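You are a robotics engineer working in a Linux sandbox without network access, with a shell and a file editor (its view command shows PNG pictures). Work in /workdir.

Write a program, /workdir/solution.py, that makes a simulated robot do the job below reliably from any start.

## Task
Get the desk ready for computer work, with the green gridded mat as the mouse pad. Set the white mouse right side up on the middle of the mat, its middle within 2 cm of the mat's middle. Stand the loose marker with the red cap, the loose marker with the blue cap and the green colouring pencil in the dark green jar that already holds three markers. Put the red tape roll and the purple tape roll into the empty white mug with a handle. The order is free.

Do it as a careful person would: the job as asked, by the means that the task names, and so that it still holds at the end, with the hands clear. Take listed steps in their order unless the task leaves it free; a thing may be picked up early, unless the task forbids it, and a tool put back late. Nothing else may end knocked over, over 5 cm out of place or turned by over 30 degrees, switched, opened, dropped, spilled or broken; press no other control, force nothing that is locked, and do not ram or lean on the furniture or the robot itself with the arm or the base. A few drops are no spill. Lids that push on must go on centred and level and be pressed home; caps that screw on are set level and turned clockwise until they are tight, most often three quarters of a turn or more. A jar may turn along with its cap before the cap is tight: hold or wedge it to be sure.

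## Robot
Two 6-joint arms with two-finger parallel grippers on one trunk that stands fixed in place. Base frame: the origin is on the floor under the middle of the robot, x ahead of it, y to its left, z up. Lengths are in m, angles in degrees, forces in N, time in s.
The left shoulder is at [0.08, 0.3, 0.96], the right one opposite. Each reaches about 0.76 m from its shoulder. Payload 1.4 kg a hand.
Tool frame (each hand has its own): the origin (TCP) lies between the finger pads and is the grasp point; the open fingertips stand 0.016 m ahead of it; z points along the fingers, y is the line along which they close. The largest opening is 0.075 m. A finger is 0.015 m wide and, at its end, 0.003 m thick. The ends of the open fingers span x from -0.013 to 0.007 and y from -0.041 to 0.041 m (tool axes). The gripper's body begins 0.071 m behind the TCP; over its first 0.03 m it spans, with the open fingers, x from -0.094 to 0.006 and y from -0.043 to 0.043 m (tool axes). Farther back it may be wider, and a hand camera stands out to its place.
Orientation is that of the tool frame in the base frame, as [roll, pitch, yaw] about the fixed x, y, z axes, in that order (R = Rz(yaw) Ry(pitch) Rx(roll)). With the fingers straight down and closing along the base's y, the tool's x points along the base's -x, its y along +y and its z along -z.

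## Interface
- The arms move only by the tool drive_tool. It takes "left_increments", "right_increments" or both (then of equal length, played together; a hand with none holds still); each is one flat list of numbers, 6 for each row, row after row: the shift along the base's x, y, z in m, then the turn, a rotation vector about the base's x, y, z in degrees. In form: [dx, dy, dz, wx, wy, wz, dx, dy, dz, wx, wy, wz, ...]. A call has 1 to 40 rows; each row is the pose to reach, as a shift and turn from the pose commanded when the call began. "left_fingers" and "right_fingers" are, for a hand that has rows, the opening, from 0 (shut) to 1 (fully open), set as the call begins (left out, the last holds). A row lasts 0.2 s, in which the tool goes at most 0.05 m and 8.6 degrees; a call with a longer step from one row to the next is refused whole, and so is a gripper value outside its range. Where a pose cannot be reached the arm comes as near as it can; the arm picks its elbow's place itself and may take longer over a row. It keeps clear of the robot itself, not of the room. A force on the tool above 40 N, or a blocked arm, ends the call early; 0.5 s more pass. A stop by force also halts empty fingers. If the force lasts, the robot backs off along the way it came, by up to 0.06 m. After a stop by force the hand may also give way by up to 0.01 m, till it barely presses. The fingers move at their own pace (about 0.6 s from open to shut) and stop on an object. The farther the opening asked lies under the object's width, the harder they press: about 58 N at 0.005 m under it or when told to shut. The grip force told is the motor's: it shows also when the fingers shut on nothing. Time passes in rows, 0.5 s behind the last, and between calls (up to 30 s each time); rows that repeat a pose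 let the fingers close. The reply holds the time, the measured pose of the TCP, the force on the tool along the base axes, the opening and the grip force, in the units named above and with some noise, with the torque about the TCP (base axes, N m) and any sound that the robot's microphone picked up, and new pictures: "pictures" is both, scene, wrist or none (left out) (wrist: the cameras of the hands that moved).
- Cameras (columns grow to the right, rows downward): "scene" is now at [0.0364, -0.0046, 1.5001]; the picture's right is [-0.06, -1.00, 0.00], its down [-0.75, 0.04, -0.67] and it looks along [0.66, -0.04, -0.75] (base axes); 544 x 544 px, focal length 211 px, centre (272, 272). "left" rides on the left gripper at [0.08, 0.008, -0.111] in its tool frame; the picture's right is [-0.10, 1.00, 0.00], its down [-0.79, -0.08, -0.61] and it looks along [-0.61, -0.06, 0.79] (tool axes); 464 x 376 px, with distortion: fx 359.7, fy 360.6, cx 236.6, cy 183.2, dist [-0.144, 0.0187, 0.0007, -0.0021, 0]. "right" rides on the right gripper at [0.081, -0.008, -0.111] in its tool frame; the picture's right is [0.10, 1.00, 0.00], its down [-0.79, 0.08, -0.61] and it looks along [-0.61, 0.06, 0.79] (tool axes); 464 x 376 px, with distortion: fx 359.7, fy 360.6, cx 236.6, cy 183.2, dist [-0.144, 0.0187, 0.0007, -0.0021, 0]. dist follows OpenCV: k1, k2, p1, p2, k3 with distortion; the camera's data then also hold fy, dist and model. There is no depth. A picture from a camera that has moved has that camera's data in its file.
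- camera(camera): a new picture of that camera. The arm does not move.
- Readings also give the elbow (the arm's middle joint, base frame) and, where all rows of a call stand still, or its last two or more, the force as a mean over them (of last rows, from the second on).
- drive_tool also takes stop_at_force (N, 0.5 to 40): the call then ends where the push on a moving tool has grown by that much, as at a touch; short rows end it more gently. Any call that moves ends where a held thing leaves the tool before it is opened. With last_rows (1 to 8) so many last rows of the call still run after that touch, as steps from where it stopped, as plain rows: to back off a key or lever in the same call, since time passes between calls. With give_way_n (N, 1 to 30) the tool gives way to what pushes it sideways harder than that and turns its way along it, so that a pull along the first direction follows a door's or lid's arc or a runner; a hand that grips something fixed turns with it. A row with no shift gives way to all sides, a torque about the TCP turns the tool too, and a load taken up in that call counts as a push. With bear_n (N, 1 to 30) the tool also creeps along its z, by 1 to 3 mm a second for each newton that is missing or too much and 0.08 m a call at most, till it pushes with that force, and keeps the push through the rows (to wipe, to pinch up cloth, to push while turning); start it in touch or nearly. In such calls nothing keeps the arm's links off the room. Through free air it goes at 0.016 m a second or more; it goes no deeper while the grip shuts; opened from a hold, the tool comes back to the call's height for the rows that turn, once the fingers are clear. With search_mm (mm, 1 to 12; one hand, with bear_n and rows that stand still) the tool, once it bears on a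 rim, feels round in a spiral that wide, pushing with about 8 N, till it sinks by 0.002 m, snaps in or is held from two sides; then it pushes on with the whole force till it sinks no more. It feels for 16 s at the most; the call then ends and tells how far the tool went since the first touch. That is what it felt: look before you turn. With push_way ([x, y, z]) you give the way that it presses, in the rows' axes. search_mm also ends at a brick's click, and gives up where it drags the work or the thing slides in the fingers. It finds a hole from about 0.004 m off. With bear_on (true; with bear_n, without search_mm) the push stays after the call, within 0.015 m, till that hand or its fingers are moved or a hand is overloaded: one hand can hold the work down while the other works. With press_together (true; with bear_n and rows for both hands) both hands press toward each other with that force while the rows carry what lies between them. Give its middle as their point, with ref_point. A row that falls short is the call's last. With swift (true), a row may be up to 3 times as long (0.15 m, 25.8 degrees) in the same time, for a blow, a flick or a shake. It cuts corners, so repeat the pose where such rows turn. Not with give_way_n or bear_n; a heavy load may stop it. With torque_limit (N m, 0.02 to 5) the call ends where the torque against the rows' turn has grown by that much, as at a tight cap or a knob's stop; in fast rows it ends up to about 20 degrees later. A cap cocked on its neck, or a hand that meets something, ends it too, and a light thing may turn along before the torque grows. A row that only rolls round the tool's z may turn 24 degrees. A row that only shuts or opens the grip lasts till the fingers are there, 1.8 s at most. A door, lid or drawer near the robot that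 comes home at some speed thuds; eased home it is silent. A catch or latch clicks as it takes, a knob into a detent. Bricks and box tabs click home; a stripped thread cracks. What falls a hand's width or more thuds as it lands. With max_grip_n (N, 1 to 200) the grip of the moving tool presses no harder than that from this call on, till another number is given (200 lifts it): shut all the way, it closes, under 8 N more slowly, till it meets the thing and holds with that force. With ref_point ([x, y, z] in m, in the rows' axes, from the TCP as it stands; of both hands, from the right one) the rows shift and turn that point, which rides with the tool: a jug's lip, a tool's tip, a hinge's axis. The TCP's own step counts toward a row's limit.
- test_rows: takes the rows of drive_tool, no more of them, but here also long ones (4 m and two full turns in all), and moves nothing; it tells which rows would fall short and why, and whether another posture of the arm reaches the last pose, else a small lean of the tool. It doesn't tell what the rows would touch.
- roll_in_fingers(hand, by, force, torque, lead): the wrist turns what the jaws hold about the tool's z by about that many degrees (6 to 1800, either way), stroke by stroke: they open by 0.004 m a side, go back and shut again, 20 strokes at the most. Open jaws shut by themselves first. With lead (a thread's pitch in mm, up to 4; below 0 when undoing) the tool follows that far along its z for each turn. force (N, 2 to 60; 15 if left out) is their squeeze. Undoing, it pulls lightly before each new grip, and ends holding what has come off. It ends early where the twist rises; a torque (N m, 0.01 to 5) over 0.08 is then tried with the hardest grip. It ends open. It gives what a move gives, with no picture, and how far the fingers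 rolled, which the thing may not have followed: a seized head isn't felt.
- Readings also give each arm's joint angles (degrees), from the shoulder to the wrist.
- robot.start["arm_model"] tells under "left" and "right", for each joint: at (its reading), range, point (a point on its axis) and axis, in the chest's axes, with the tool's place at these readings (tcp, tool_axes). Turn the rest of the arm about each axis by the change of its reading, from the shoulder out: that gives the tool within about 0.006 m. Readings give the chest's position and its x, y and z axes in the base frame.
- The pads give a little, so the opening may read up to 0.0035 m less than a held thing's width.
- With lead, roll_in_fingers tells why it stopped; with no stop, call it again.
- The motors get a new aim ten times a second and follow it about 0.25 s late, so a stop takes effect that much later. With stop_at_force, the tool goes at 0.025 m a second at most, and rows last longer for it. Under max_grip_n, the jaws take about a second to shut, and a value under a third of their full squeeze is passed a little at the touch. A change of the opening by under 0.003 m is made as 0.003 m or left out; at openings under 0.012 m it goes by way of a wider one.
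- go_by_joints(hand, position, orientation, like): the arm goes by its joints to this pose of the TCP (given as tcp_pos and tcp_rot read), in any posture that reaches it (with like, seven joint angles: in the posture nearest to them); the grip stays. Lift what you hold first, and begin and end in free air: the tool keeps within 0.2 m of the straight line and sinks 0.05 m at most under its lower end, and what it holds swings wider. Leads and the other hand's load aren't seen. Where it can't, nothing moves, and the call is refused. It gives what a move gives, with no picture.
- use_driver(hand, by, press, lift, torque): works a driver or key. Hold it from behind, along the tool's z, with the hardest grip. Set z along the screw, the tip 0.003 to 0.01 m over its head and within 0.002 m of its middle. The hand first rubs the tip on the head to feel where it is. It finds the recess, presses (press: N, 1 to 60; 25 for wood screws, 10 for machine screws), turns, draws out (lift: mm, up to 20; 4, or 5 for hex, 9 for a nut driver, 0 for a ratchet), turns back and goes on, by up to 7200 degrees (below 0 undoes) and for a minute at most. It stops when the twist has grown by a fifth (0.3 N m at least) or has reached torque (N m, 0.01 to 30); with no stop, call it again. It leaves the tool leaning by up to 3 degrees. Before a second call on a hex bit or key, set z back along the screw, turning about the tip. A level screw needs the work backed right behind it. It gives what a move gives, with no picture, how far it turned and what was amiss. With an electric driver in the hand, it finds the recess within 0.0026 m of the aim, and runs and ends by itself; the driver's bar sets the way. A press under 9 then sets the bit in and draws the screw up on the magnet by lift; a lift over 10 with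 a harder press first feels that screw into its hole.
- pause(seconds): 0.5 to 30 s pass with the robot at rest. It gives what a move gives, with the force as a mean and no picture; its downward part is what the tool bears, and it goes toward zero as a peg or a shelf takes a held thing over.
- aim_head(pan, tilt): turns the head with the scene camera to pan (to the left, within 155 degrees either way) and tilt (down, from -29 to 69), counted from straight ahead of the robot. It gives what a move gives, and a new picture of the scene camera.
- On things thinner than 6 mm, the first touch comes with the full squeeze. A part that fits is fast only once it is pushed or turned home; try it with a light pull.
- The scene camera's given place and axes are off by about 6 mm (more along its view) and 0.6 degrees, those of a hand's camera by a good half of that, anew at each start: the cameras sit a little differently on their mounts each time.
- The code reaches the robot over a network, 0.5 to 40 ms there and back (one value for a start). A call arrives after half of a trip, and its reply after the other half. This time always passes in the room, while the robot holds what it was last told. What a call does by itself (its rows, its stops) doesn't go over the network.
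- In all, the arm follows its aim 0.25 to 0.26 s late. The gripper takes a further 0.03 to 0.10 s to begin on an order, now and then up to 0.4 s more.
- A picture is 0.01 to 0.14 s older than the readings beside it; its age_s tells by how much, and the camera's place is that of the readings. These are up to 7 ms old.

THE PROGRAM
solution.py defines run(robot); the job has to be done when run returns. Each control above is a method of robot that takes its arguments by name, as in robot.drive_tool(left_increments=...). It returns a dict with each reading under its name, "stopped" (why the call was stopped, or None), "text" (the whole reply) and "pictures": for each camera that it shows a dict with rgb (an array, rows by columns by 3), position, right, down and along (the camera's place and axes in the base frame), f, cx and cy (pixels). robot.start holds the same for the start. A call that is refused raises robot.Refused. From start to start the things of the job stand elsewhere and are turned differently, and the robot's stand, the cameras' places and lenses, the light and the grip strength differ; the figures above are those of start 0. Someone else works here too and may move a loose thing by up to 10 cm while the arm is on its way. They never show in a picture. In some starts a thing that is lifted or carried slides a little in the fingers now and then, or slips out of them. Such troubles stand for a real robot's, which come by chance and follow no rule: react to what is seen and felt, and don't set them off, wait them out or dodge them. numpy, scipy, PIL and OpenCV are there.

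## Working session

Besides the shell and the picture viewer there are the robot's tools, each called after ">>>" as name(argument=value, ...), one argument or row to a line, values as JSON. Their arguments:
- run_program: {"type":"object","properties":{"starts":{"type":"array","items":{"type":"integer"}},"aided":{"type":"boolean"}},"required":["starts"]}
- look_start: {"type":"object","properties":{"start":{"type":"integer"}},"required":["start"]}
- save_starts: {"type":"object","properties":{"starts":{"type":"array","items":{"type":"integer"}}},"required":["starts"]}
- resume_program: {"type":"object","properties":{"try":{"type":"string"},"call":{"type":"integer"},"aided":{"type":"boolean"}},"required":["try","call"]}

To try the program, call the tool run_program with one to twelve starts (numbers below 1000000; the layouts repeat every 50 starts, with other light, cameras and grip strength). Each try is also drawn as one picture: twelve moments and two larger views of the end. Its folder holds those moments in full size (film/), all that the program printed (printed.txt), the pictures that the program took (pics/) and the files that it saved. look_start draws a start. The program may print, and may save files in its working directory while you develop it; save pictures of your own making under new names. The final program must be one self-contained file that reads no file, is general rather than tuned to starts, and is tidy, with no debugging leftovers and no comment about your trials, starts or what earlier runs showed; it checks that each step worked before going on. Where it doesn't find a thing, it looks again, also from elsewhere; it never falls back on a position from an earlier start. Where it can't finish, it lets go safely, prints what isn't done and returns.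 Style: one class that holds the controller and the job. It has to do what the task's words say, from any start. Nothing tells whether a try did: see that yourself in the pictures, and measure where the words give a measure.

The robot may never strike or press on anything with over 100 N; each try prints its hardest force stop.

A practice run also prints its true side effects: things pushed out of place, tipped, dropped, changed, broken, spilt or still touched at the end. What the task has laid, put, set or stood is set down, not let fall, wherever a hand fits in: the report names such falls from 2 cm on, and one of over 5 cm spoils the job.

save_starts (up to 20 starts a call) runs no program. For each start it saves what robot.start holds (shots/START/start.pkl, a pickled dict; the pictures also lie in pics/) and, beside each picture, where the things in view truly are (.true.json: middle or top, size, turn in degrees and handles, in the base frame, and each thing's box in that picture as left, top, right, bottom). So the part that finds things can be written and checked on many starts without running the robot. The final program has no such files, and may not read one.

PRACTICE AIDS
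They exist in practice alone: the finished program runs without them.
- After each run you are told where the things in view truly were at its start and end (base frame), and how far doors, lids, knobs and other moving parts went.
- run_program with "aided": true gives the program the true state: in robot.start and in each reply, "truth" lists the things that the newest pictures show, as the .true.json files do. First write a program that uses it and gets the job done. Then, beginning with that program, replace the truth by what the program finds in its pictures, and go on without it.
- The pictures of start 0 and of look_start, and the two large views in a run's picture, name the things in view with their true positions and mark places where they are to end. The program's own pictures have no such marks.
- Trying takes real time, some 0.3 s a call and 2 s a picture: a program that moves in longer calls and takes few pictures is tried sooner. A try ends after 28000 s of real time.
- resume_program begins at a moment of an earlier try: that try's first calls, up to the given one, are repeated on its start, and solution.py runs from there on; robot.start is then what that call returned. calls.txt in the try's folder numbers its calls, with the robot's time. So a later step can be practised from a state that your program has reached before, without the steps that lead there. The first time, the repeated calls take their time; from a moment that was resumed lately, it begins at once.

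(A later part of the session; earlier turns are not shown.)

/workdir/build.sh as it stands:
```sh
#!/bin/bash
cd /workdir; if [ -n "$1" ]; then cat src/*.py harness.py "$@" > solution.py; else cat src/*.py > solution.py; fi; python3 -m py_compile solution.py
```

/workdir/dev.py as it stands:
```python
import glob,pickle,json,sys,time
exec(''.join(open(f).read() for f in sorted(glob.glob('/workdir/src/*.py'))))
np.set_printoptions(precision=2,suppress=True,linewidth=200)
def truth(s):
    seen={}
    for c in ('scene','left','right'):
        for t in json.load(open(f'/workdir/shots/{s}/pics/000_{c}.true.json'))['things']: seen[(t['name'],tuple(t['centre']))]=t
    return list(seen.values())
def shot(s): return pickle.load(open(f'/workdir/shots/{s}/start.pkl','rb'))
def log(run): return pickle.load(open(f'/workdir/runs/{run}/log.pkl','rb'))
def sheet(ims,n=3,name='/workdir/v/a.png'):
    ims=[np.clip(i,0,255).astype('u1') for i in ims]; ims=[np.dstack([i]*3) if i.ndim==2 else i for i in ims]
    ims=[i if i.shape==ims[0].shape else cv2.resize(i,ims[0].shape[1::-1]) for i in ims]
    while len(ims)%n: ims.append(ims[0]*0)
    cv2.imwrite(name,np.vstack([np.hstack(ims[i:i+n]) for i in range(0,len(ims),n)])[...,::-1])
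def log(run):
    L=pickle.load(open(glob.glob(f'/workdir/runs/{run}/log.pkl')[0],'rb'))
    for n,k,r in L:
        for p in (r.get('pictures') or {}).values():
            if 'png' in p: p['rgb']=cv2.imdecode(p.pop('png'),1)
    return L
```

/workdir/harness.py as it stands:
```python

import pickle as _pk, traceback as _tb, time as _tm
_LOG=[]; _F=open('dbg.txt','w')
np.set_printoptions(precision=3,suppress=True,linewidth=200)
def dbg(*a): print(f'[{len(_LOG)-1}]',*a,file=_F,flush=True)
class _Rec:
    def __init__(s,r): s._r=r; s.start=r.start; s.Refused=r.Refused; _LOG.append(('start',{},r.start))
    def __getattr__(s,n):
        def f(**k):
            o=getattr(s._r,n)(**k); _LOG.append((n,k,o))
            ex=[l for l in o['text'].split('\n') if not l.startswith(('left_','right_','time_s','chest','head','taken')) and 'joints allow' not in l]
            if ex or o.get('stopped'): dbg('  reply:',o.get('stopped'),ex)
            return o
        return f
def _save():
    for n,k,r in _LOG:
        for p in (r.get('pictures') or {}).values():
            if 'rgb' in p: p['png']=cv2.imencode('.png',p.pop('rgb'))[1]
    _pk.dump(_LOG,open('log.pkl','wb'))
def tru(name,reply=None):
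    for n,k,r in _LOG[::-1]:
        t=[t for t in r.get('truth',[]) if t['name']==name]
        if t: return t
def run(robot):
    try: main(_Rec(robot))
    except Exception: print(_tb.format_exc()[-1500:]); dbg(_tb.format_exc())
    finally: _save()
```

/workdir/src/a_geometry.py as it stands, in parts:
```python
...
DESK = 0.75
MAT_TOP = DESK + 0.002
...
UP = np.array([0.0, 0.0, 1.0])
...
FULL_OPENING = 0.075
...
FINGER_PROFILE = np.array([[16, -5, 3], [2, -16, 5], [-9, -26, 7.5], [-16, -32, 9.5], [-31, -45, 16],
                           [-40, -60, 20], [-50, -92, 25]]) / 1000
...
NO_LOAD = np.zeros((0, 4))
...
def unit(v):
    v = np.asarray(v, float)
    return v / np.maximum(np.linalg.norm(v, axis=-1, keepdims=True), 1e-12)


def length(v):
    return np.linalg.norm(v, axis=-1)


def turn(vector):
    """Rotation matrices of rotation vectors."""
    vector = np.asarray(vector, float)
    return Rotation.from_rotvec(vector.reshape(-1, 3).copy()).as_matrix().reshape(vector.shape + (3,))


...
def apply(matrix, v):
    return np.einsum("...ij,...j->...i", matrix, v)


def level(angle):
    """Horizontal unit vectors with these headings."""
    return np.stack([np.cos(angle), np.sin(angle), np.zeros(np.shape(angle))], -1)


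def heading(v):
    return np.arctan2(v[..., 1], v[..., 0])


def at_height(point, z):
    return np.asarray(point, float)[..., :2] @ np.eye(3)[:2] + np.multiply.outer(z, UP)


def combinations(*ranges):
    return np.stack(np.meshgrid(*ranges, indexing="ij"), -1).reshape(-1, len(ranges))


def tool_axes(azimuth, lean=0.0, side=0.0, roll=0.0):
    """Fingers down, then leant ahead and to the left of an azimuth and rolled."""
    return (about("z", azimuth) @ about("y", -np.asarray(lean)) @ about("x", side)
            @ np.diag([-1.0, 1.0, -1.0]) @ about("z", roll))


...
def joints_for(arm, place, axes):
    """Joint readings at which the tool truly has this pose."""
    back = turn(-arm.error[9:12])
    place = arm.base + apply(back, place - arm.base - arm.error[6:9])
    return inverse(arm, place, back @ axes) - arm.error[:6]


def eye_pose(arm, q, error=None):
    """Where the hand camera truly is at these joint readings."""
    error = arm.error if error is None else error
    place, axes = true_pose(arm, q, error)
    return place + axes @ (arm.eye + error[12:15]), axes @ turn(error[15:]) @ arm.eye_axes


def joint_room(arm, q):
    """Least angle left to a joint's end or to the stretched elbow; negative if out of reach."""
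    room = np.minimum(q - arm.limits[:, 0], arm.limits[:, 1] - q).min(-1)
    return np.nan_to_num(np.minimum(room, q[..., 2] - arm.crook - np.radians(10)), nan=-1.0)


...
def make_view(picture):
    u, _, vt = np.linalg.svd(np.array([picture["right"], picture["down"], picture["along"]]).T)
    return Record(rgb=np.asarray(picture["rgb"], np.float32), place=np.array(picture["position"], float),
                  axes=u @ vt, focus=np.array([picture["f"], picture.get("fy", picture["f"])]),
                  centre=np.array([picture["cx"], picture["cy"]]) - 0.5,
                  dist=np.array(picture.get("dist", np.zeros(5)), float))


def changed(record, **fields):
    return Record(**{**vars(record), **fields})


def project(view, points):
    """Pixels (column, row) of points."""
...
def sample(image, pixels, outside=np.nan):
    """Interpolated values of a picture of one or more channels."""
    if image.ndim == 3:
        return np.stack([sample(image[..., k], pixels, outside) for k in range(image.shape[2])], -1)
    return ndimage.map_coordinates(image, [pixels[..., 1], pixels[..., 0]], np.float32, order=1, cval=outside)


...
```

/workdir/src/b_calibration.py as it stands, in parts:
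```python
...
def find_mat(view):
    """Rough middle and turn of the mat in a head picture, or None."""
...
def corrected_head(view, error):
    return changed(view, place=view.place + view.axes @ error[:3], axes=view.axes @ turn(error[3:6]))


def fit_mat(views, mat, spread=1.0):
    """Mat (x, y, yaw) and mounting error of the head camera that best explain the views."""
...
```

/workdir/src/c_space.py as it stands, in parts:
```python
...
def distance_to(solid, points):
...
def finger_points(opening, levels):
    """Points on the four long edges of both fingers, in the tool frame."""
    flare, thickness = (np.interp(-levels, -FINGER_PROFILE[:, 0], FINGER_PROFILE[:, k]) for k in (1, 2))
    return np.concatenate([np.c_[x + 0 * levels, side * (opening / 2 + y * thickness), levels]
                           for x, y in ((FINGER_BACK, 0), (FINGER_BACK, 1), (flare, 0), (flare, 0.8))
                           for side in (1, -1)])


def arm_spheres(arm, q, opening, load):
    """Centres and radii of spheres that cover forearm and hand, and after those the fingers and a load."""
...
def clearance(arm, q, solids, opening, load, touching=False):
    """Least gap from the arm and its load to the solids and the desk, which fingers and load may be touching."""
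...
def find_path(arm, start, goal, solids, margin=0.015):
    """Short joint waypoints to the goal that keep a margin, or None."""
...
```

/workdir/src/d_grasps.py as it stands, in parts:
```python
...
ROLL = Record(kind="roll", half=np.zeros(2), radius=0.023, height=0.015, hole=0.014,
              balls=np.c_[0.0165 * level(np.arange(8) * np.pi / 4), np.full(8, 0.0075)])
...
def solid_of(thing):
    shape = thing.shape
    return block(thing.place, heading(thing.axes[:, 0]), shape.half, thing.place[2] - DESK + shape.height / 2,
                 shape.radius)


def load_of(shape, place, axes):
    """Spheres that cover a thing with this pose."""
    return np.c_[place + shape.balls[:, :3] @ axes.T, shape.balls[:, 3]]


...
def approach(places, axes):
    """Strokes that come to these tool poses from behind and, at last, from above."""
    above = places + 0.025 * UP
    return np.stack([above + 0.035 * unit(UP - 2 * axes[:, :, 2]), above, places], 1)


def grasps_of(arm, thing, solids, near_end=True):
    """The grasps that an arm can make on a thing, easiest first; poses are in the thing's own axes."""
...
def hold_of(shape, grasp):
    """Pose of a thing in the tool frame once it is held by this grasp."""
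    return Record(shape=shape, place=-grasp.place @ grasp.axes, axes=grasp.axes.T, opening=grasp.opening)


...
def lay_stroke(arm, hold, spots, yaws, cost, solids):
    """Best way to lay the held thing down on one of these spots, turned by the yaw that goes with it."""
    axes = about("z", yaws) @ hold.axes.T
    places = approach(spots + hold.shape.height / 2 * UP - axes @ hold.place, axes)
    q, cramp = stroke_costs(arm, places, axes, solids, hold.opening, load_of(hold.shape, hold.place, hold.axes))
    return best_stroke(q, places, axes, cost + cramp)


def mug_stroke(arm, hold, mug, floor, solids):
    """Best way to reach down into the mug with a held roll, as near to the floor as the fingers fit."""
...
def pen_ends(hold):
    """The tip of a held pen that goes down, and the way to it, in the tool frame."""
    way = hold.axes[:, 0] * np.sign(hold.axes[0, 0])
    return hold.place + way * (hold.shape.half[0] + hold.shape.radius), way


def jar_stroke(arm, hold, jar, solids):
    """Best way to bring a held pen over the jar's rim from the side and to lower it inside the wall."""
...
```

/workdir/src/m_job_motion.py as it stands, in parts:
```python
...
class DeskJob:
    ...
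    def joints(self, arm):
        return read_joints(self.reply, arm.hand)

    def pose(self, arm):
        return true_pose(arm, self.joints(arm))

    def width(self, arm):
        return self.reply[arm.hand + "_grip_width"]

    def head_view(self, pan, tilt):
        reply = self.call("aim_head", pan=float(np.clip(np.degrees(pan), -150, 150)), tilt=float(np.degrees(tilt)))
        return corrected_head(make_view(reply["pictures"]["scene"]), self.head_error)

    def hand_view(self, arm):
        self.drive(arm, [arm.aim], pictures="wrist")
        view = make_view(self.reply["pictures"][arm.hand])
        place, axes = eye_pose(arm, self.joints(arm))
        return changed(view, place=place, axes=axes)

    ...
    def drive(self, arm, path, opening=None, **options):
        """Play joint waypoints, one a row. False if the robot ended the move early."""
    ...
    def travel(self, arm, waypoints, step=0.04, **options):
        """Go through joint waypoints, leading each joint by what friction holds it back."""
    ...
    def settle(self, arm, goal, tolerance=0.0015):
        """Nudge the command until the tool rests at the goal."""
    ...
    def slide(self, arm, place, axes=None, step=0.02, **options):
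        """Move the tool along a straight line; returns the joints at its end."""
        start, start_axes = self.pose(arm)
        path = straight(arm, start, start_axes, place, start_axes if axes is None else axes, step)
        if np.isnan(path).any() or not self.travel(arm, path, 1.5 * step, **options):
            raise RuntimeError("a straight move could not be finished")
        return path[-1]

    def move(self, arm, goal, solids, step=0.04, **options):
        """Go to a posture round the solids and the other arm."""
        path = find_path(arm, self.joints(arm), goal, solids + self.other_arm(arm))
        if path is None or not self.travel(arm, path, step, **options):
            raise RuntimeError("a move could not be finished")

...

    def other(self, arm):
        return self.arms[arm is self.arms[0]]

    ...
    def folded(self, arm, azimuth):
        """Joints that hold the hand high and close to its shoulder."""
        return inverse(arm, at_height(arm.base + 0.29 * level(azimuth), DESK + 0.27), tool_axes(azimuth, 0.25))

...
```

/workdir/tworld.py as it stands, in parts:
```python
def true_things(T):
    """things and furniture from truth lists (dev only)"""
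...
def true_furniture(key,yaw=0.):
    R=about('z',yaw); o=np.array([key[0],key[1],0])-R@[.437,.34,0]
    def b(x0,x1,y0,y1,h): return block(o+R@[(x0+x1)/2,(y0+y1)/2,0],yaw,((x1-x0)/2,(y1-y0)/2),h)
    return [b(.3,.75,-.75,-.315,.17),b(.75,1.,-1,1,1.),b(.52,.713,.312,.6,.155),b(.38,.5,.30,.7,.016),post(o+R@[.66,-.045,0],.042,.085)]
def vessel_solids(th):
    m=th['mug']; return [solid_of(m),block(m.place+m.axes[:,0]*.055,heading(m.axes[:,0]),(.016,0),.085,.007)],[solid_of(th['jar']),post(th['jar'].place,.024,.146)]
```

```bash
cd /workdir && cat >> src/d_grasps.py <<'E'
def finger_mask(arm, opening):
    """Pixels of a hand camera that the arm's own fingers leave free."""
    view = changed(arm.lens, place=arm.eye + arm.error[12:15], axes=turn(arm.error[15:]) @ arm.eye_axes)
    points = finger_points(opening, FINGER_PROFILE[:, 0])
    free = np.ones(view.rgb.shape[:2], np.uint8)
    for side in (1, -1):
        cv2.fillConvexPoly(free, cv2.convexHull(project(view, points[points[:, 1] * side > 0]).astype(np.int32)), 0)
    return cv2.erode(free, np.ones((9, 9))).astype(np.float32)


def viewpoint(arm, points, wanted, solids, blockers=(), distance=0.25):
    """Joints from which the hand camera sees the points, looking as nearly along the wanted way as it can."""
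    random = np.random.default_rng(0)
    middle = points.mean(0)
    swing, lean, side, roll, far, up, across = random.uniform(
        [-0.7, -0.3, -0.6, -1.9, 0.75, -0.5, -0.15], [0.7, 1.3, 0.6, 1.9, 1.7, -0.3, 0.15], (8000, 7)).T
    axes = tool_axes(heading(middle - arm.base) + swing, lean, side, roll)
    look = apply(axes, unit(np.c_[up, across, np.ones(len(up))]))
    q = joints_for(arm, middle - look * (far * distance)[:, None] - axes @ arm.eye, axes)
    cost = 6 * length(look - unit(wanted)) + 3 * np.abs(np.log(far)) + 0.2 * np.abs(roll)
    order = np.argsort(np.where(joint_room(arm, q) > 0.08, cost, np.inf))[:min(1500, (joint_room(arm, q) > 0.08).sum())]
    q, cost = q[order], cost[order]
    eyes, eye_axes = eye_pose(arm, q)
    pixels = project(changed(arm.lens, place=eyes[:, None], axes=eye_axes), points)
    seen = sample(cv2.erode(finger_mask(arm, arm.opening), np.ones((21, 21)), borderValue=0), pixels, 0.0) > 0.5
    for blocker in blockers:
        rays = points + np.linspace(0.1, 0.8, 8)[:, None, None, None] * (eyes[:, None] - points)
        seen &= distance_to(blocker, rays).min(0) > -0.012
    gap = clearance(arm, q, list(solids) + list(blockers), arm.opening, arm.load)
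    cost = np.where(gap > 0.02, cost + 15 * (1 - seen.mean(1)), np.inf)
    return q[np.argmin(cost)] if np.isfinite(cost).any() else None


def outline_of(arm, q, opening, load):
    """The arm in these postures, as something for the other arm to keep away from."""
    centres, radii = arm_spheres(arm, np.reshape(q, (-1, 6)), opening, load)
    keep = (radii > 0.015) | (radii == 0) | (np.arange(len(radii)) >= len(radii) - len(load))
    return Record(spheres=np.concatenate([np.c_[posture, radii + 0.015][keep] for posture in centres]))


E
python3 - <<'E'
s=open('/workdir/src/m_job_motion.py').read()
a=s.index('    def move(self'); b=s.index('    def other(self')
s=s[:a]+'''    def move(self, arm, goal, solids, **options):
        """Go to a posture round the solids and the other arm."""
        other = self.other(arm)
        solids = solids + [outline_of(other, self.joints(other), other.opening, other.load)]
        path = None if goal is None else find_path(arm, self.joints(arm), goal, solids)
        if path is None or not self.travel(arm, path, **options):
            raise RuntimeError("a move could not be finished")

    def grip(self, arm, opening, **options):
        self.drive(arm, [arm.aim] * 3, opening, **options)
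        arm.opening = self.width(arm)

'''+s[b:]
open('/workdir/src/m_job_motion.py','w').write(s)
E
cat > x2.py <<'E'
import pickle
def T_now(j):
    j.head_view(j.bearing,np.radians(55)); return j.reply['truth']
def short(T,names=('paint marker','colouring pencil','washi tape roll','wireless mouse','marker jar','blank mug')):
    return [(t['name'][-6:],[round(c*1000) for c in t['centre']],t.get('yaw'),t.get('tilt')) for t in T if t['name'] in names]
def err(j,a,p): return ((j.pose(a)[0]-p)*1000).round(1)
def gopark(j,a,S):
    az=-a.sign*np.radians(40); j.move(a,j.folded(a,az),S)
def pick(j,g,t,S):
    a=g.arm; j.move(a,g.hover,S+[solid_of(t)],opening=g.opening); j.hand_view(a)
    R=t.axes@g.axes; P=approach((t.place+t.axes@g.place)[None],R[None])[0]
    j.slide(a,P[1],R); q=j.slide(a,P[2]+.015*UP,R,step=.01); e0=err(j,a,P[2]+.015*UP); j.settle(a,q); e1=err(j,a,P[2]+.015*UP)
    q=j.slide(a,P[2],R,step=.008); e2=err(j,a,P[2]); f=j.reply[a.hand+'_wrist_force']
    p,Rr=j.pose(a); j.grip(a,0.)
    dbg(' pick',t.name,a.hand,'errs',e0,e1,e2,f,'closed',err(j,a,P[2]),j.width(a),j.reply[a.hand+'_grip_force'],j.reply[a.hand+'_wrist_force'])
    p,Rr=j.pose(a); h=hold_of(t.shape,g); h.place[[0,2]]=((t.place-p)@Rr)[[0,2]]
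    j.slide(a,P[1],R,step=.01); j.slide(a,P[0],R); j.hand_view(a); a.load=load_of(t.shape,h.place,h.axes)
    inhand(j,a,t,h); return h
def inhand(j,a,t,h):
    p,R=j.pose(a); T=T_now(j); c=min(T,key=lambda u:length(np.array(u['centre'])-p-R@h.place))
    dbg(' in hand',c['name'],((np.array(c['centre'])-p)@R*1000).round(1),'expected',(h.place*1000).round(1),'yaw/tilt',c.get('yaw'),c.get('tilt'),'w',j.width(a))
def to_mug(j,a,h,t,th,S,floor,extra=0.):
    p=mug_stroke(a,h,th['mug'],floor,S); MS,JS=vessel_solids(th)
    j.move(a,p.hover,S+MS); j.settle(a,p.hover); j.hand_view(a); inhand(j,a,t,h)
    dbg(' mug stroke',p.places,p.cost,p.axes[2])
    goal=p.places[1]; j.slide(a,goal+.01*UP,p.axes,step=.01)
    for d in np.arange(.01,-extra-.001,-.005):
        j.slide(a,goal+d*UP,p.axes,step=.005); e=err(j,a,goal+d*UP); dbg('  down',d,e,j.reply[a.hand+'_wrist_force'])
        if e[2]>4: break
    j.hand_view(a); inhand(j,a,t,h); j.grip(a,.019); a.load=NO_LOAD; j.hand_view(a)
    j.slide(a,p.places[0],p.axes,step=.012); j.hand_view(a); dbg(short(T_now(j),('washi tape roll','blank mug')))
def to_jar(j,a,h,t,th,S):
    MS,JS=vessel_solids(th); p=jar_stroke(a,h,th['jar'],S+JS[:1]); w=j.other(a)
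    j.move(a,p.hover,S+JS); j.settle(a,p.hover); inhand(j,a,t,h)
    foot,way=pen_ends(h); f=p.places[0]+p.axes@foot; jt=at_height(th['jar'].place,.85)
    pts=np.r_[[f,f-p.axes@way*.06,f-p.axes@way*.11],jt+.036*level(np.arange(4)*np.pi/2)]
    side=p.axes[:,1]*np.sign(p.axes[:,1]@(f-w.base))
    q=viewpoint(w,pts,unit(side-.5*UP),S+JS,[outline_of(a,joints_for(a,p.places,np.array([p.axes]*3)),a.opening,NO_LOAD)],.28)
    j.move(w,q,S+JS,opening=FULL_OPENING); j.hand_view(w)
    j.slide(a,p.places[1],p.axes,step=.008); j.hand_view(w)
    for sh in(.3,.6,.9,1.):
        g=p.places[1]+sh*(p.places[2]-p.places[1]); j.slide(a,g,p.axes,step=.01); dbg('  down',sh,err(j,a,g),j.reply[a.hand+'_wrist_force'])
    j.hand_view(w); inhand(j,a,t,h); j.grip(a,2*t.shape.radius+.007); a.load=NO_LOAD; j.hand_view(w)
    j.slide(a,p.places[2]+.04*unit(at_height(-p.axes[:,2],.5)),p.axes,step=.012); j.hand_view(w); dbg(short(T_now(j),('paint marker','colouring pencil','marker jar')))
def lay(j,a,h,p,S,op):
    j.move(a,p.hover,S); j.slide(a,p.places[1],p.axes); q=j.slide(a,p.places[2]+.01*UP,p.axes,step=.01); j.settle(a,q)
    j.slide(a,p.places[2],p.axes,step=.005); dbg('  lay',err(j,a,p.places[2])); j.grip(a,op); a.load=NO_LOAD
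    j.slide(a,p.places[1],p.axes,step=.012); j.slide(a,p.places[0],p.axes); j.hand_view(a)
def resume(robot,path='/workdir/runs/005_start2/state.pkl'):
    import base64
    j=object.__new__(DeskJob); j.robot=robot; j.reply=robot.start; j.bearing=0.08
    j.arms,j.mat,j.head_error,n=pickle.loads(base64.b64decode(STATE))
    for a in j.arms: a.load=NO_LOAD; a.lens.rgb=np.zeros((376,464,3),'f4')
    return j
E
cat > mkstate.py <<'E'
from dev import *
import base64
arms,mat,he,n=pickle.load(open(sys.argv[1],'rb'))
for a in arms: a.lens.rgb=None
open('state_blob.py','w').write('STATE=%r\n'%base64.b64encode(pickle.dumps((arms,mat,he,n))))
E
python3 mkstate.py runs/005_start2/state.pkl
cat > x3.py <<'E'
def main(robot):
    j=resume(robot); l,r=j.arms; th=true_things(T_now(j)); F=true_furniture([.437,.34]); dbg(short(j.reply['truth']))
    MS,JS=vessel_solids(th)
    def others(n): return [solid_of(u) for m,u in th.items() if m not in(n,'mug','jar')]
    n=min(('r0','r1'),key=lambda n:th[n].place[1]); t=th[n]; S=F+others(n)
    g=[g for g in grasps_of(r,t,S+MS+JS)][0]; h=pick(j,g,t,S+MS+JS); to_mug(j,r,h,t,th,S+JS,DESK+.008,.015); del th[n]
    for n in ('m0','m1','pencil'):
        t=th[n]; S=F+others(n); G=grasps_of(r,t,S+MS+JS)
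        g=next(g for g in G if jar_stroke(r,hold_of(t.shape,g),th['jar'],S+MS+JS[:1]))
        h=pick(j,g,t,S+MS+JS); to_jar(j,r,h,t,th,S+MS); del th[n]
    gopark(j,r,F+MS+JS)
    n=[n for n in th if n[0]=='r'][0]; t=th[n]; S=F+others(n)+MS+JS
    g=grasps_of(l,t,S)[0]; h=pick(j,g,t,S); yaws=np.radians(np.arange(0,360,15))
    p=lay_stroke(l,h,np.tile([.45,.02,MAT_TOP],(len(yaws),1)),yaws,0,S); lay(j,l,h,p,S,.028); gopark(j,l,S)
    t=min([u for u in true_things(T_now(j)).values() if u.shape is ROLL],key=lambda u:u.place[0]); dbg('relay',t.place); del th[n]
    g=grasps_of(r,t,S)[0]; h=pick(j,g,t,S); to_mug(j,r,h,t,th,F+JS,DESK+.022); gopark(j,r,S)
    t=th['mouse']; S=F+MS+JS; g=grasps_of(l,t,S)[0]; h=pick(j,g,t,S)
    p=lay_stroke(l,h,np.tile(at_height(j.mat,MAT_TOP),(2,1)),np.array([0,np.pi]),0,S); lay(j,l,h,p,S,.075); gopark(j,l,S); dbg(short(T_now(j)))
E
./build.sh state_blob.py tworld.py x2.py x3.py
```

```text
(no output)
```

>>> resume_program(
  try="005_start2",
  call=47,
  aided=true,
)

```text
start 2: the program ran to its end; ended at 354 s after 183 calls; force stops 0; side effects: none; picture: runs/006_start2/film.png
truly, at the start (base frame, m): wireless mouse middle [0.416, 0.21, 0.766], turned -85.0 degrees; craft mat middle [0.48, 0.04, 0.751], turned 90.0 degrees; paint marker middle [0.367, -0.175, 0.756], turned 83.0 degrees; marker jar middle [0.693, 0.079, 0.8], turned 87.0 degrees; paint marker middle [0.442, -0.186, 0.756], turned 84.0 degrees; colouring pencil middle [0.48, -0.179, 0.753], turned 90.0 degrees; washi tape roll middle [0.42, -0.05, 0.759], turned 90.0 degrees; blank mug middle [0.56, -0.131, 0.797], turned 90.0 degrees; washi tape roll middle [0.588, 0.22, 0.757], turned -12.0 degrees; printer copy key middle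 [0.345, -0.355, 0.868], slid to -0.0 (shut 0.0, open 0.002); printer test page key middle [0.385, -0.355, 0.868], slid to -0.0 (shut 0.0, open 0.002); printer ink door middle [0.32, -0.36, 0.795], turned to 0.0 degrees (shut 0.0, open 70.0); keyboard enter key middle [0.437, 0.34, 0.763], slid to -0.0 (shut 0.0, open 0.002); keyboard delete key middle [0.484, 0.335, 0.763], slid to -0.0 (shut 0.0, open 0.002); keyboard p key middle [0.46, 0.386, 0.763], slid to -0.0 (shut 0.0, open 0.002); keyboard l key middle [0.437, 0.405, 0.763], slid to -0.0 (shut 0.0, open 0.002)
truly, at the end (base frame, m): wireless mouse middle [0.476, 0.041, 0.768], turned -90.0 degrees; craft mat middle [0.48, 0.04, 0.751], turned 90.0 degrees; paint marker middle [0.705, 0.085, 0.82], turned 54.0 degrees; marker jar middle [0.693, 0.079, 0.8], turned 87.0 degrees; blank mug middle [0.563, -0.12, 0.797], turned 85.0 degrees; printer copy key middle [0.345, -0.355, 0.868], slid to -0.0 (shut 0.0, open 0.002); printer lid middle [0.431, -0.558, 0.875], turned to -0.0 degrees (shut 0.0, open 85.0); printer test page key middle [0.385, -0.355, 0.868], slid to -0.0 (shut 0.0, open 0.002); printer ink door middle [0.32, -0.36, 0.795], turned to 0.0 degrees (shut 0.0, open 70.0); keyboard space key middle [0.39, 0.505, 0.763], slid to -0.0 (shut 0.0, open 0.002); printer middle [0.472, -0.525, 0.835], turned -90.0 degrees; keyboard m key middle [0.413, 0.45, 0.763], slid to -0.0 (shut 0.0, open 0.002); keyboard h key middle [0.437, 0.484, 0.763], slid to -0.0 (shut 0.0, open 0.002); keyboard f key middle [0.437, 0.537, 0.763], slid to -0.0 (shut 0.0, open 0.002); keyboard x key middle [0.413, 0.582, 0.763], slid to -0.0 (shut 0.0, open 0.002); keyboard k key middle [0.437, 0.431, 0.763], slid to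 -0.0 (shut 0.0, open 0.002)
truly, parts that move: printer copy key slides from 0 (shut) to 2 (open) mm: -0 at the start, -0 to -0 on the way, -0 at the end; printer test page key slides from 0 (shut) to 2 (open) mm: -0 at the start, -0 to -0 on the way, -0 at the end; printer ink door turns from 0 (shut) to 70 (open) degrees: 0 at the start, 0 to 0 on the way, 0 at the end; keyboard enter key slides from 0 (shut) to 2 (open) mm: -0 at the start, -0 to -0 on the way, -0 at the end; keyboard delete key slides from 0 (shut) to 2 (open) mm: -0 at the start, -0 to -0 on the way, -0 at the end; keyboard p key slides from 0 (shut) to 2 (open) mm: -0 at the start, -0 to -0 on the way, -0 at the end; keyboard l key slides from 0 (shut) to 2 (open) mm: -0 at the start, -0 to -0 on the way, -0 at the end; printer lid turns from 0 (shut) to 85 (open) degrees: -0 at the start, -0 to -0 on the way, -0 at the end
```

```bash
cd /workdir && cut -c1-330 runs/006_start2/dbg.txt; cat runs/006_start2/printed.txt
```

```text
[1] [(' mouse', [416, 210, 766], -85.0, 0), ('marker', [367, -175, 756], 83.0, 0), ('er jar', [693, 79, 800], 87.0, 0), ('marker', [442, -186, 756], 84.0, 0), ('pencil', [480, -179, 753], 90.0, 0), ('e roll', [420, -50, 759], 90.0, 0), ('nk mug', [560, -131, 797], 90.0, 0), ('e roll', [588, 220, 757], -12.0, 0)]
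[9]  pick r0 right errs [1.9 1.1 1.8] [ 0.3  0.7 -1.1] [-0.1 -0.1  0.2] [0.1, -0.4, 1.4] closed [-0.1 -0.1  0.2] 0.0108 55.8 [0.7, -1.3, 3.2]
[13]  in hand washi tape roll [ -0.8 -21.4  14.5] expected [  0.3 -16.5  13.9] yaw/tilt 91.0 1 w 0.0108
[16]  in hand washi tape roll [  0.7 -13.8  16.2] expected [  0.3 -16.5  13.9] yaw/tilt -47.0 10 w 0.0108
[16]  mug stroke [[ 0.563 -0.122  0.891]
 [ 0.563 -0.122  0.811]] 7.277936901711278 [-0.259  0.168 -0.951]
[18]   down 0.01 [ 0.  -2.   1.4] [-5.7, -2.5, 0.4]
[19]   down 0.005 [ 0.1 -0.4  1.5] [-8.0, -2.2, 2.9]
[20]   down 0.0 [1.8 1.1 6.8] [-1.0, -0.1, 1.5]
[22]  in hand blank mug [ 4.6 -6.4 16.6] expected [  0.3 -16.5  13.9] yaw/tilt 90.0 9 w 0.0108
[27] [('e roll', [563, -145, 763], -46.0, 0), ('nk mug', [563, -120, 797], 85.0, 0), ('e roll', [588, 220, 757], -12.0, 0)]
[33]  pick m0 right errs [ 0.2  0.6 -1.2] [ 0.2  0.6 -1.2] [0.5 0.6 2.1] [1.3, 1.1, 4.3] closed [0.1 1.2 2.1] 0.0125 56.0 [1.6, 1.6, 3.1]
[37]  in hand paint marker [53.8 -5.  17. ] expected [53.7  0.  16.6] yaw/tilt 83.0 0 w 0.0123
[39]  in hand paint marker [60.4  0.7 19.4] expected [53.7  0.  16.6] yaw/tilt 2.0 89 w 0.0123
[44]   down 0.3 [ 0.   0.3 -1.2] [-7.5, -4.2, 1.8]
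[45]   down 0.6 [-0.5 -0.5 -0.4] [-0.9, -0.8, 2.1]
[46]   down 0.9 [-0.4  0.5  0.9] [-3.0, -1.1, 2.0]
[47]   down 1.0 [1.  1.1 6.4] [-5.4, -4.4, 2.2]
[49]  in hand paint marker [61.1 -0.9 18.9] expected [53.7  0.  16.6] yaw/tilt -22.0 90 w 0.0123
[54] [('marker', [679, 70, 824], -27.0, 90), ('er jar', [693, 79, 800], 87.0, 0), ('marker', [442, -186, 756], 84.0, 0), ('pencil', [480, -179, 753], 90.0, 0), ('marker', [692, 90, 824], 86.0, 9), ('marker', [706, 70, 824], 87.0, 0), ('marker', [700, 101, 824], 89.0, 8)]
[60]  pick m1 right errs [ 0.  -0.5  0.2] [ 0.  -0.5  0.2] [-0.3  0.5  2.7] [-3.6, -1.1, 2.4] closed [-0.6  0.3  3. ] 0.0123 56.1 [1.3, 0.8, 2.9]
[64]  in hand paint marker [54.3 -5.7 17.8] expected [52.7  0.  17.4] yaw/tilt 84.0 0 w 0.0123
[66]  in hand paint marker [61.3 -0.9 18.2] expected [52.7  0.  17.4] yaw/tilt 9.0 89 w 0.0123
[71]   down 0.3 [-1.1 -0.5 -0. ] [-1.7, -1.3, 3.2]
[72]   down 0.6 [-1.   0.  -0.7] [-0.2, 0.8, 2.4]
[73]   down 0.9 [-0.1  0.6  0.7] [-8.1, -5.3, 2.3]
[74]   down 1.0 [0.7 0.7 6.7] [-4.8, -2.7, 3.6]
[76]  in hand paint marker [61.3  1.  18.9] expected [52.7  0.  17.4] yaw/tilt -29.0 90 w 0.0123
[81] [('marker', [705, 85, 820], 52.0, 65), ('er jar', [693, 79, 800], 87.0, 0), ('marker', [677, 70, 824], 161.0, 91), ('pencil', [480, -179, 753], 90.0, 0), ('marker', [686, 98, 824], 85.0, 14), ('marker', [710, 63, 824], 87.0, 7), ('marker', [700, 101, 824], 89.0, 8)]
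[90]  pick pencil right errs [-0.6  0.4 -3.3] [ 0.8  0.1 -0.3] [2.1 1.4 4.4] [-2.1, -1.6, 3.6] closed [0.1 0.5 3.5] 0.0059 55.8 [-5.4, -3.1, 2.5]
[94]  in hand colouring pencil [62.6 -4.1 34.6] expected [60.7 -0.  34. ] yaw/tilt 90.0 5 w 0.0059
[96]  in hand colouring pencil [69.5  0.1 34.3] expected [60.7 -0.  34. ] yaw/tilt 7.0 89 w 0.0059
[101]   down 0.3 [-0.5 -1.1  2. ] [-3.7, -1.0, 1.6]
[102]   down 0.6 [-2.1  1.8  1.9] [1.4, 0.1, 1.0]
[103]   down 0.9 [-0.2 -0.9  0.8] [-0.2, 0.4, 1.4]
[104]   down 1.0 [-0.2  1.   6.1] [1.6, 0.7, 2.3]
[106]  in hand colouring pencil [67.9 -2.5 34.9] expected [60.7 -0.  34. ] yaw/tilt -17.0 89 w 0.0059
[111] [('marker', [705, 85, 820], 54.0, 65), ('er jar', [693, 79, 800], 87.0, 0), ('marker', [680, 72, 824], -85.0, 90), ('pencil', [672, 68, 833], -64.0, 90), ('marker', [685, 98, 824], 86.0, 13), ('marker', [711, 63, 824], 87.0, 7), ('marker', [700, 101, 824], 89.0, 8)]
[118]  pick r1 left errs [ 0.4 -0.4  0.2] [ 0.4 -0.4  0.2] [0.7 1.1 1. ] [-2.6, -0.2, 2.0] closed [1.1 4.  1.1] 0.011 55.6 [3.8, 0.1, 2.8]
[122]  in hand washi tape roll [ -2.3 -16.   14.6] expected [  1.7 -16.5  14.3] yaw/tilt -8.0 1 w 0.011
[126]   lay [-0.  -0.2 -0.1]
[132] relay [0.455 0.018 0.759]
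[138]  pick r1 right errs [-1.   1.1  0. ] [-1.   1.1  0. ] [-0.2  1.4  2.2] [-0.7, 0.8, 2.5] closed [-0.3  0.5  1.3] 0.0106 56.2 [-0.7, 1.0, 2.7]
[142]  in hand washi tape roll [ -3.2 -18.1  15.6] expected [  0.7 -16.5  15. ] yaw/tilt 19.0 2 w 0.0106
[148]  in hand washi tape roll [  1.2 -15.1  17.3] expected [  0.7 -16.5  15. ] yaw/tilt -38.0 10 w 0.0106
[148]  mug stroke [[ 0.563 -0.122  0.892]
 [ 0.563 -0.122  0.812]] 3.777936901711275 [-0.259  0.168 -0.951]
[150]   down 0.01 [-0.2 -2.   1.7] [2.4, 1.2, 1.2]
[151]   down 0.005 [-1.3 -0.8  1.1] [0.3, 0.5, 1.9]
[152]   down 0.0 [-0.3 -1.   4.5] [-5.1, -1.9, 1.6]
[154]  in hand washi tape roll [ -0.6 -15.2  16.2] expected [  0.7 -16.5  15. ] yaw/tilt -38.0 9 w 0.0106
[159] [('e roll', [563, -145, 763], -46.0, 0), ('nk mug', [563, -120, 797], 85.0, 0), ('e roll', [558, -135, 778], -37.0, 0)]
[166]  pick mouse left errs [-0.9  0.  -0.2] [-0.9  0.  -0.2] [-0.9 -0.1  1. ] [-2.8, 0.2, 3.6] closed [-0.5 -0.3  1.1] 0.057 56.3 [-1.8, 0.3, 3.0]
[170]  in hand wireless mouse [-3.5 -0.4  5. ] expected [-3.   0.   4.8] yaw/tilt -85.0 0 w 0.057
[177]   lay [-0.9  1.8  0.1]
[183] [(' mouse', [476, 41, 768], -90.0, 0), ('marker', [705, 85, 820], 54.0, 65), ('er jar', [693, 79, 800], 87.0, 0), ('e roll', [563, -145, 763], -46.0, 0), ('nk mug', [563, -120, 797], 85.0, 0), ('e roll', [558, -135, 778], -37.0, 0)]
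```

View /workdir/runs/006_start2/film.png

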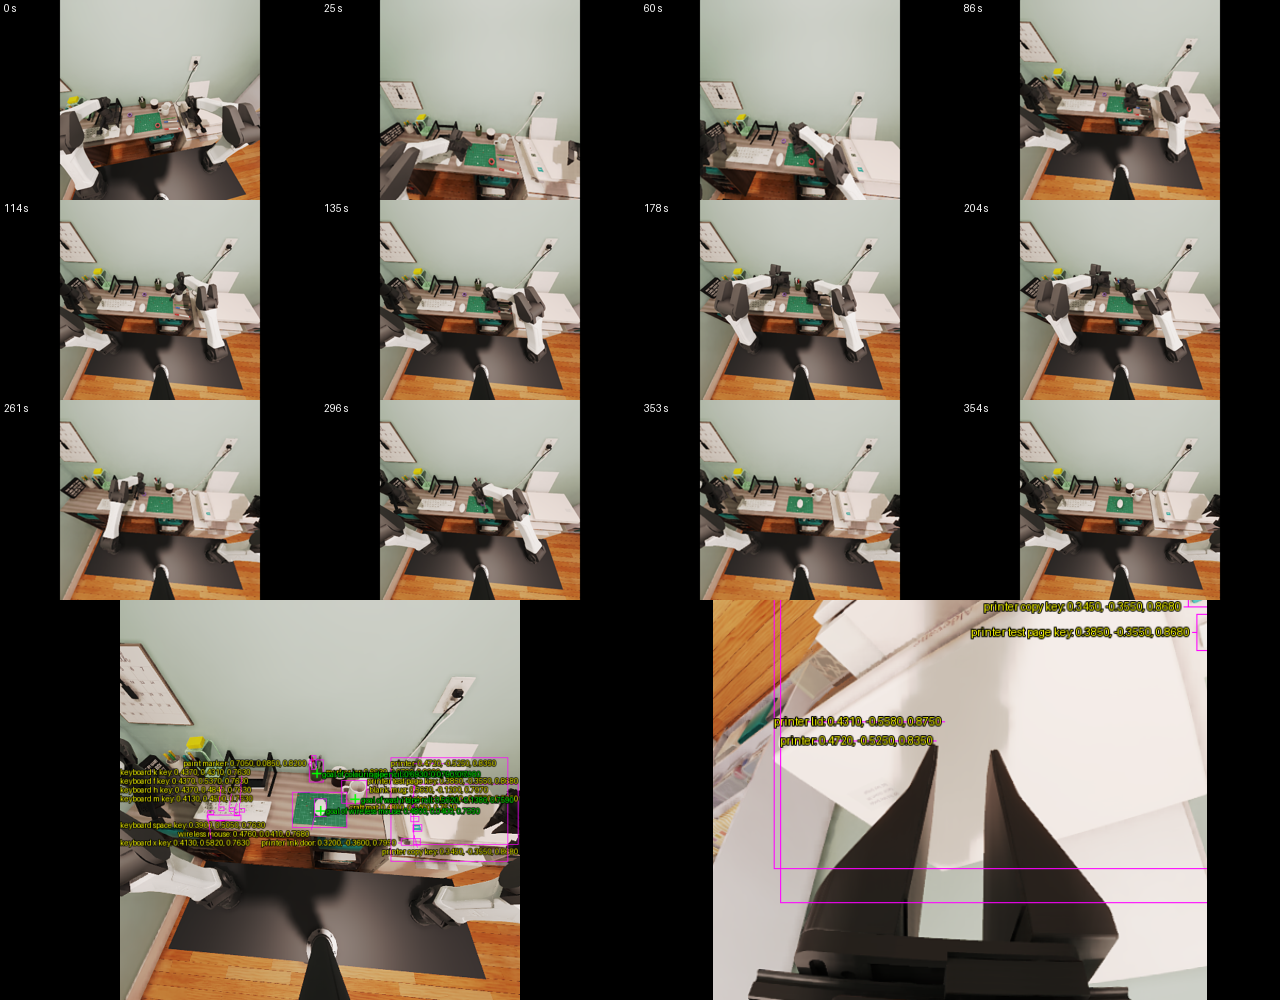

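```bash
cd /workdir
cat > v3.py <<'E'
from dev import *
run=sys.argv[1]; L=log(run); ims=[]
want=[int(x) for x in sys.argv[2].split(',')] if len(sys.argv)>2 else None
for i,(n,k,o) in enumerate(L):
    for c,p in (o.get('pictures') or {}).items():
        if want is None: print(i,c,end='; ')
        elif i in want:
            im=np.ascontiguousarray(p['rgb']); cv2.putText(im,f'{i} {c}',(5,18),0,.6,(255,255,0),2); ims.append(im)
if ims: sheet(ims,int(sys.argv[3]) if len(sys.argv)>3 else 3)
E
python3 v3.py 006_start2; python3 v3.py 006_start2 3,12,15,21,24,26,29,36,41,43,48,53
```

```text
1 scene; 3 right; 12 right; 13 scene; 15 right; 16 scene; 21 right; 22 scene; 24 right; 26 right; 27 scene; 29 right; 36 right; 37 scene; 39 scene; 41 left; 43 left; 48 left; 49 scene; 51 left; 53 left; 54 scene; 56 right; 63 right; 64 scene; 66 scene; 68 left; 70 left; 75 left; 76 scene; 78 left; 80 left; 81 scene; 83 right; 93 right; 94 scene; 96 scene; 98 left; 100 left; 105 left; 106 scene; 108 left; 110 left; 111 scene; 114 left; 121 left; 122 scene; 130 left; 132 scene; 134 right; 141 right; 142 scene; 147 right; 148 scene; 153 right; 154 scene; 156 right; 158 right; 159 scene; 162 left; 169 left; 170 scene; 181 left; 183 scene; 
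```

View /workdir/v/a.png

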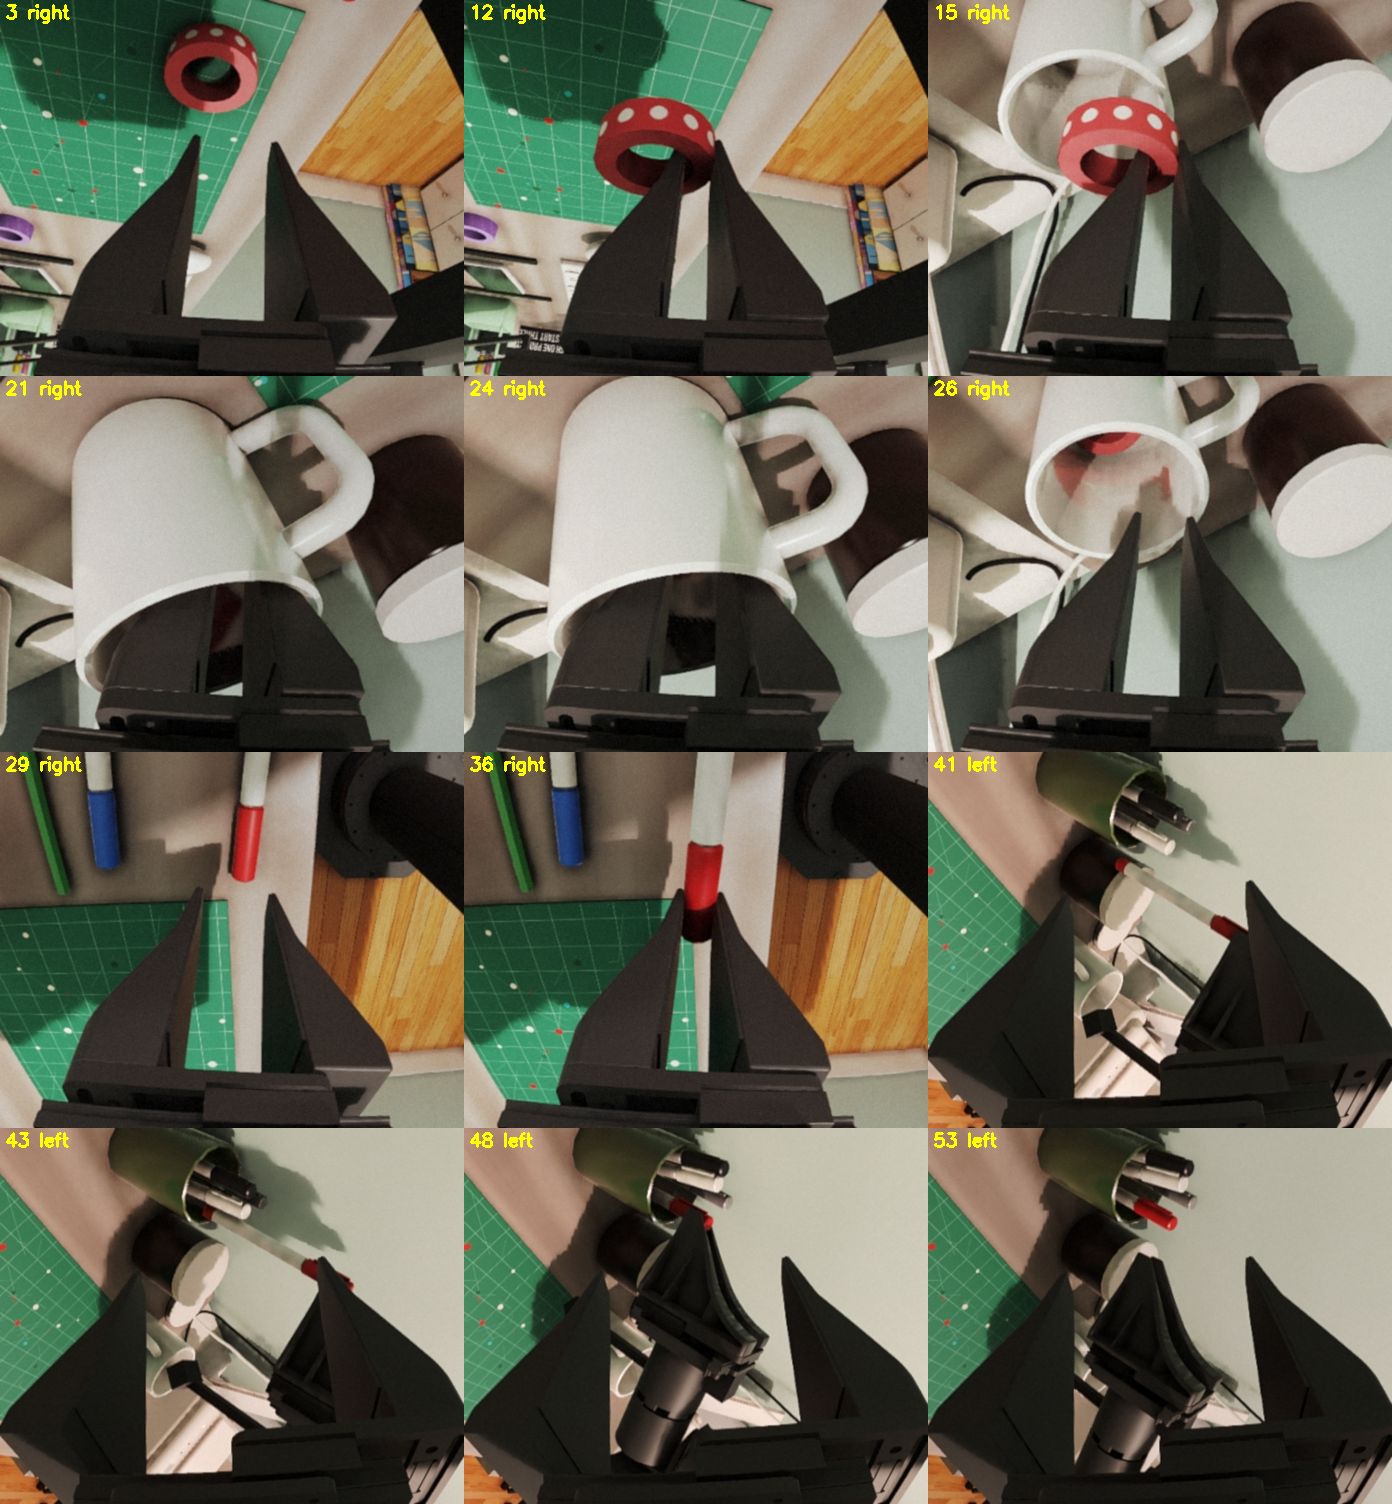

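```bash
cd /workdir && cat > cs.py <<'E'
from dev import *
exec(open('tworld.py').read())
V={}
for s in range(36):
    st=shot(s); v=make_view(st['pictures']['scene']); m=find_mat(v); T=truth(s)
    mt=[t for t in T if t['name']=='craft mat'][0]
    if m is None: print(s,'nomat'); continue
    m,e=fit_mat([v],m,.3); v=corrected_head(v,e); d=at_height(np.array(mt['centre'][:2])-m[:2],0); v.place=v.place+d
    V[s]=v
    if any(t.get('tilt',0)>3 for t in T): print(s,[(t['name'],t['tilt']) for t in T if t.get('tilt',0)>3])
pickle.dump(V,open('V.pkl','wb'))
ims=[]
for s in list(V)[:20]:
    v=V[s]; xs=np.arange(.9,.25,-.0022); ys=np.arange(.42,-.34,-.0022)
    g=at_height(combinations(xs,ys),DESK).reshape(len(xs),len(ys),3)
    im=sample(v.rgb,project(v,g),0).astype('u1'); cv2.putText(im,str(s),(5,18),0,.6,(255,255,0),2); ims.append(im)
sheet(ims,4)
E
python3 cs.py
```

```text
(no output)
```

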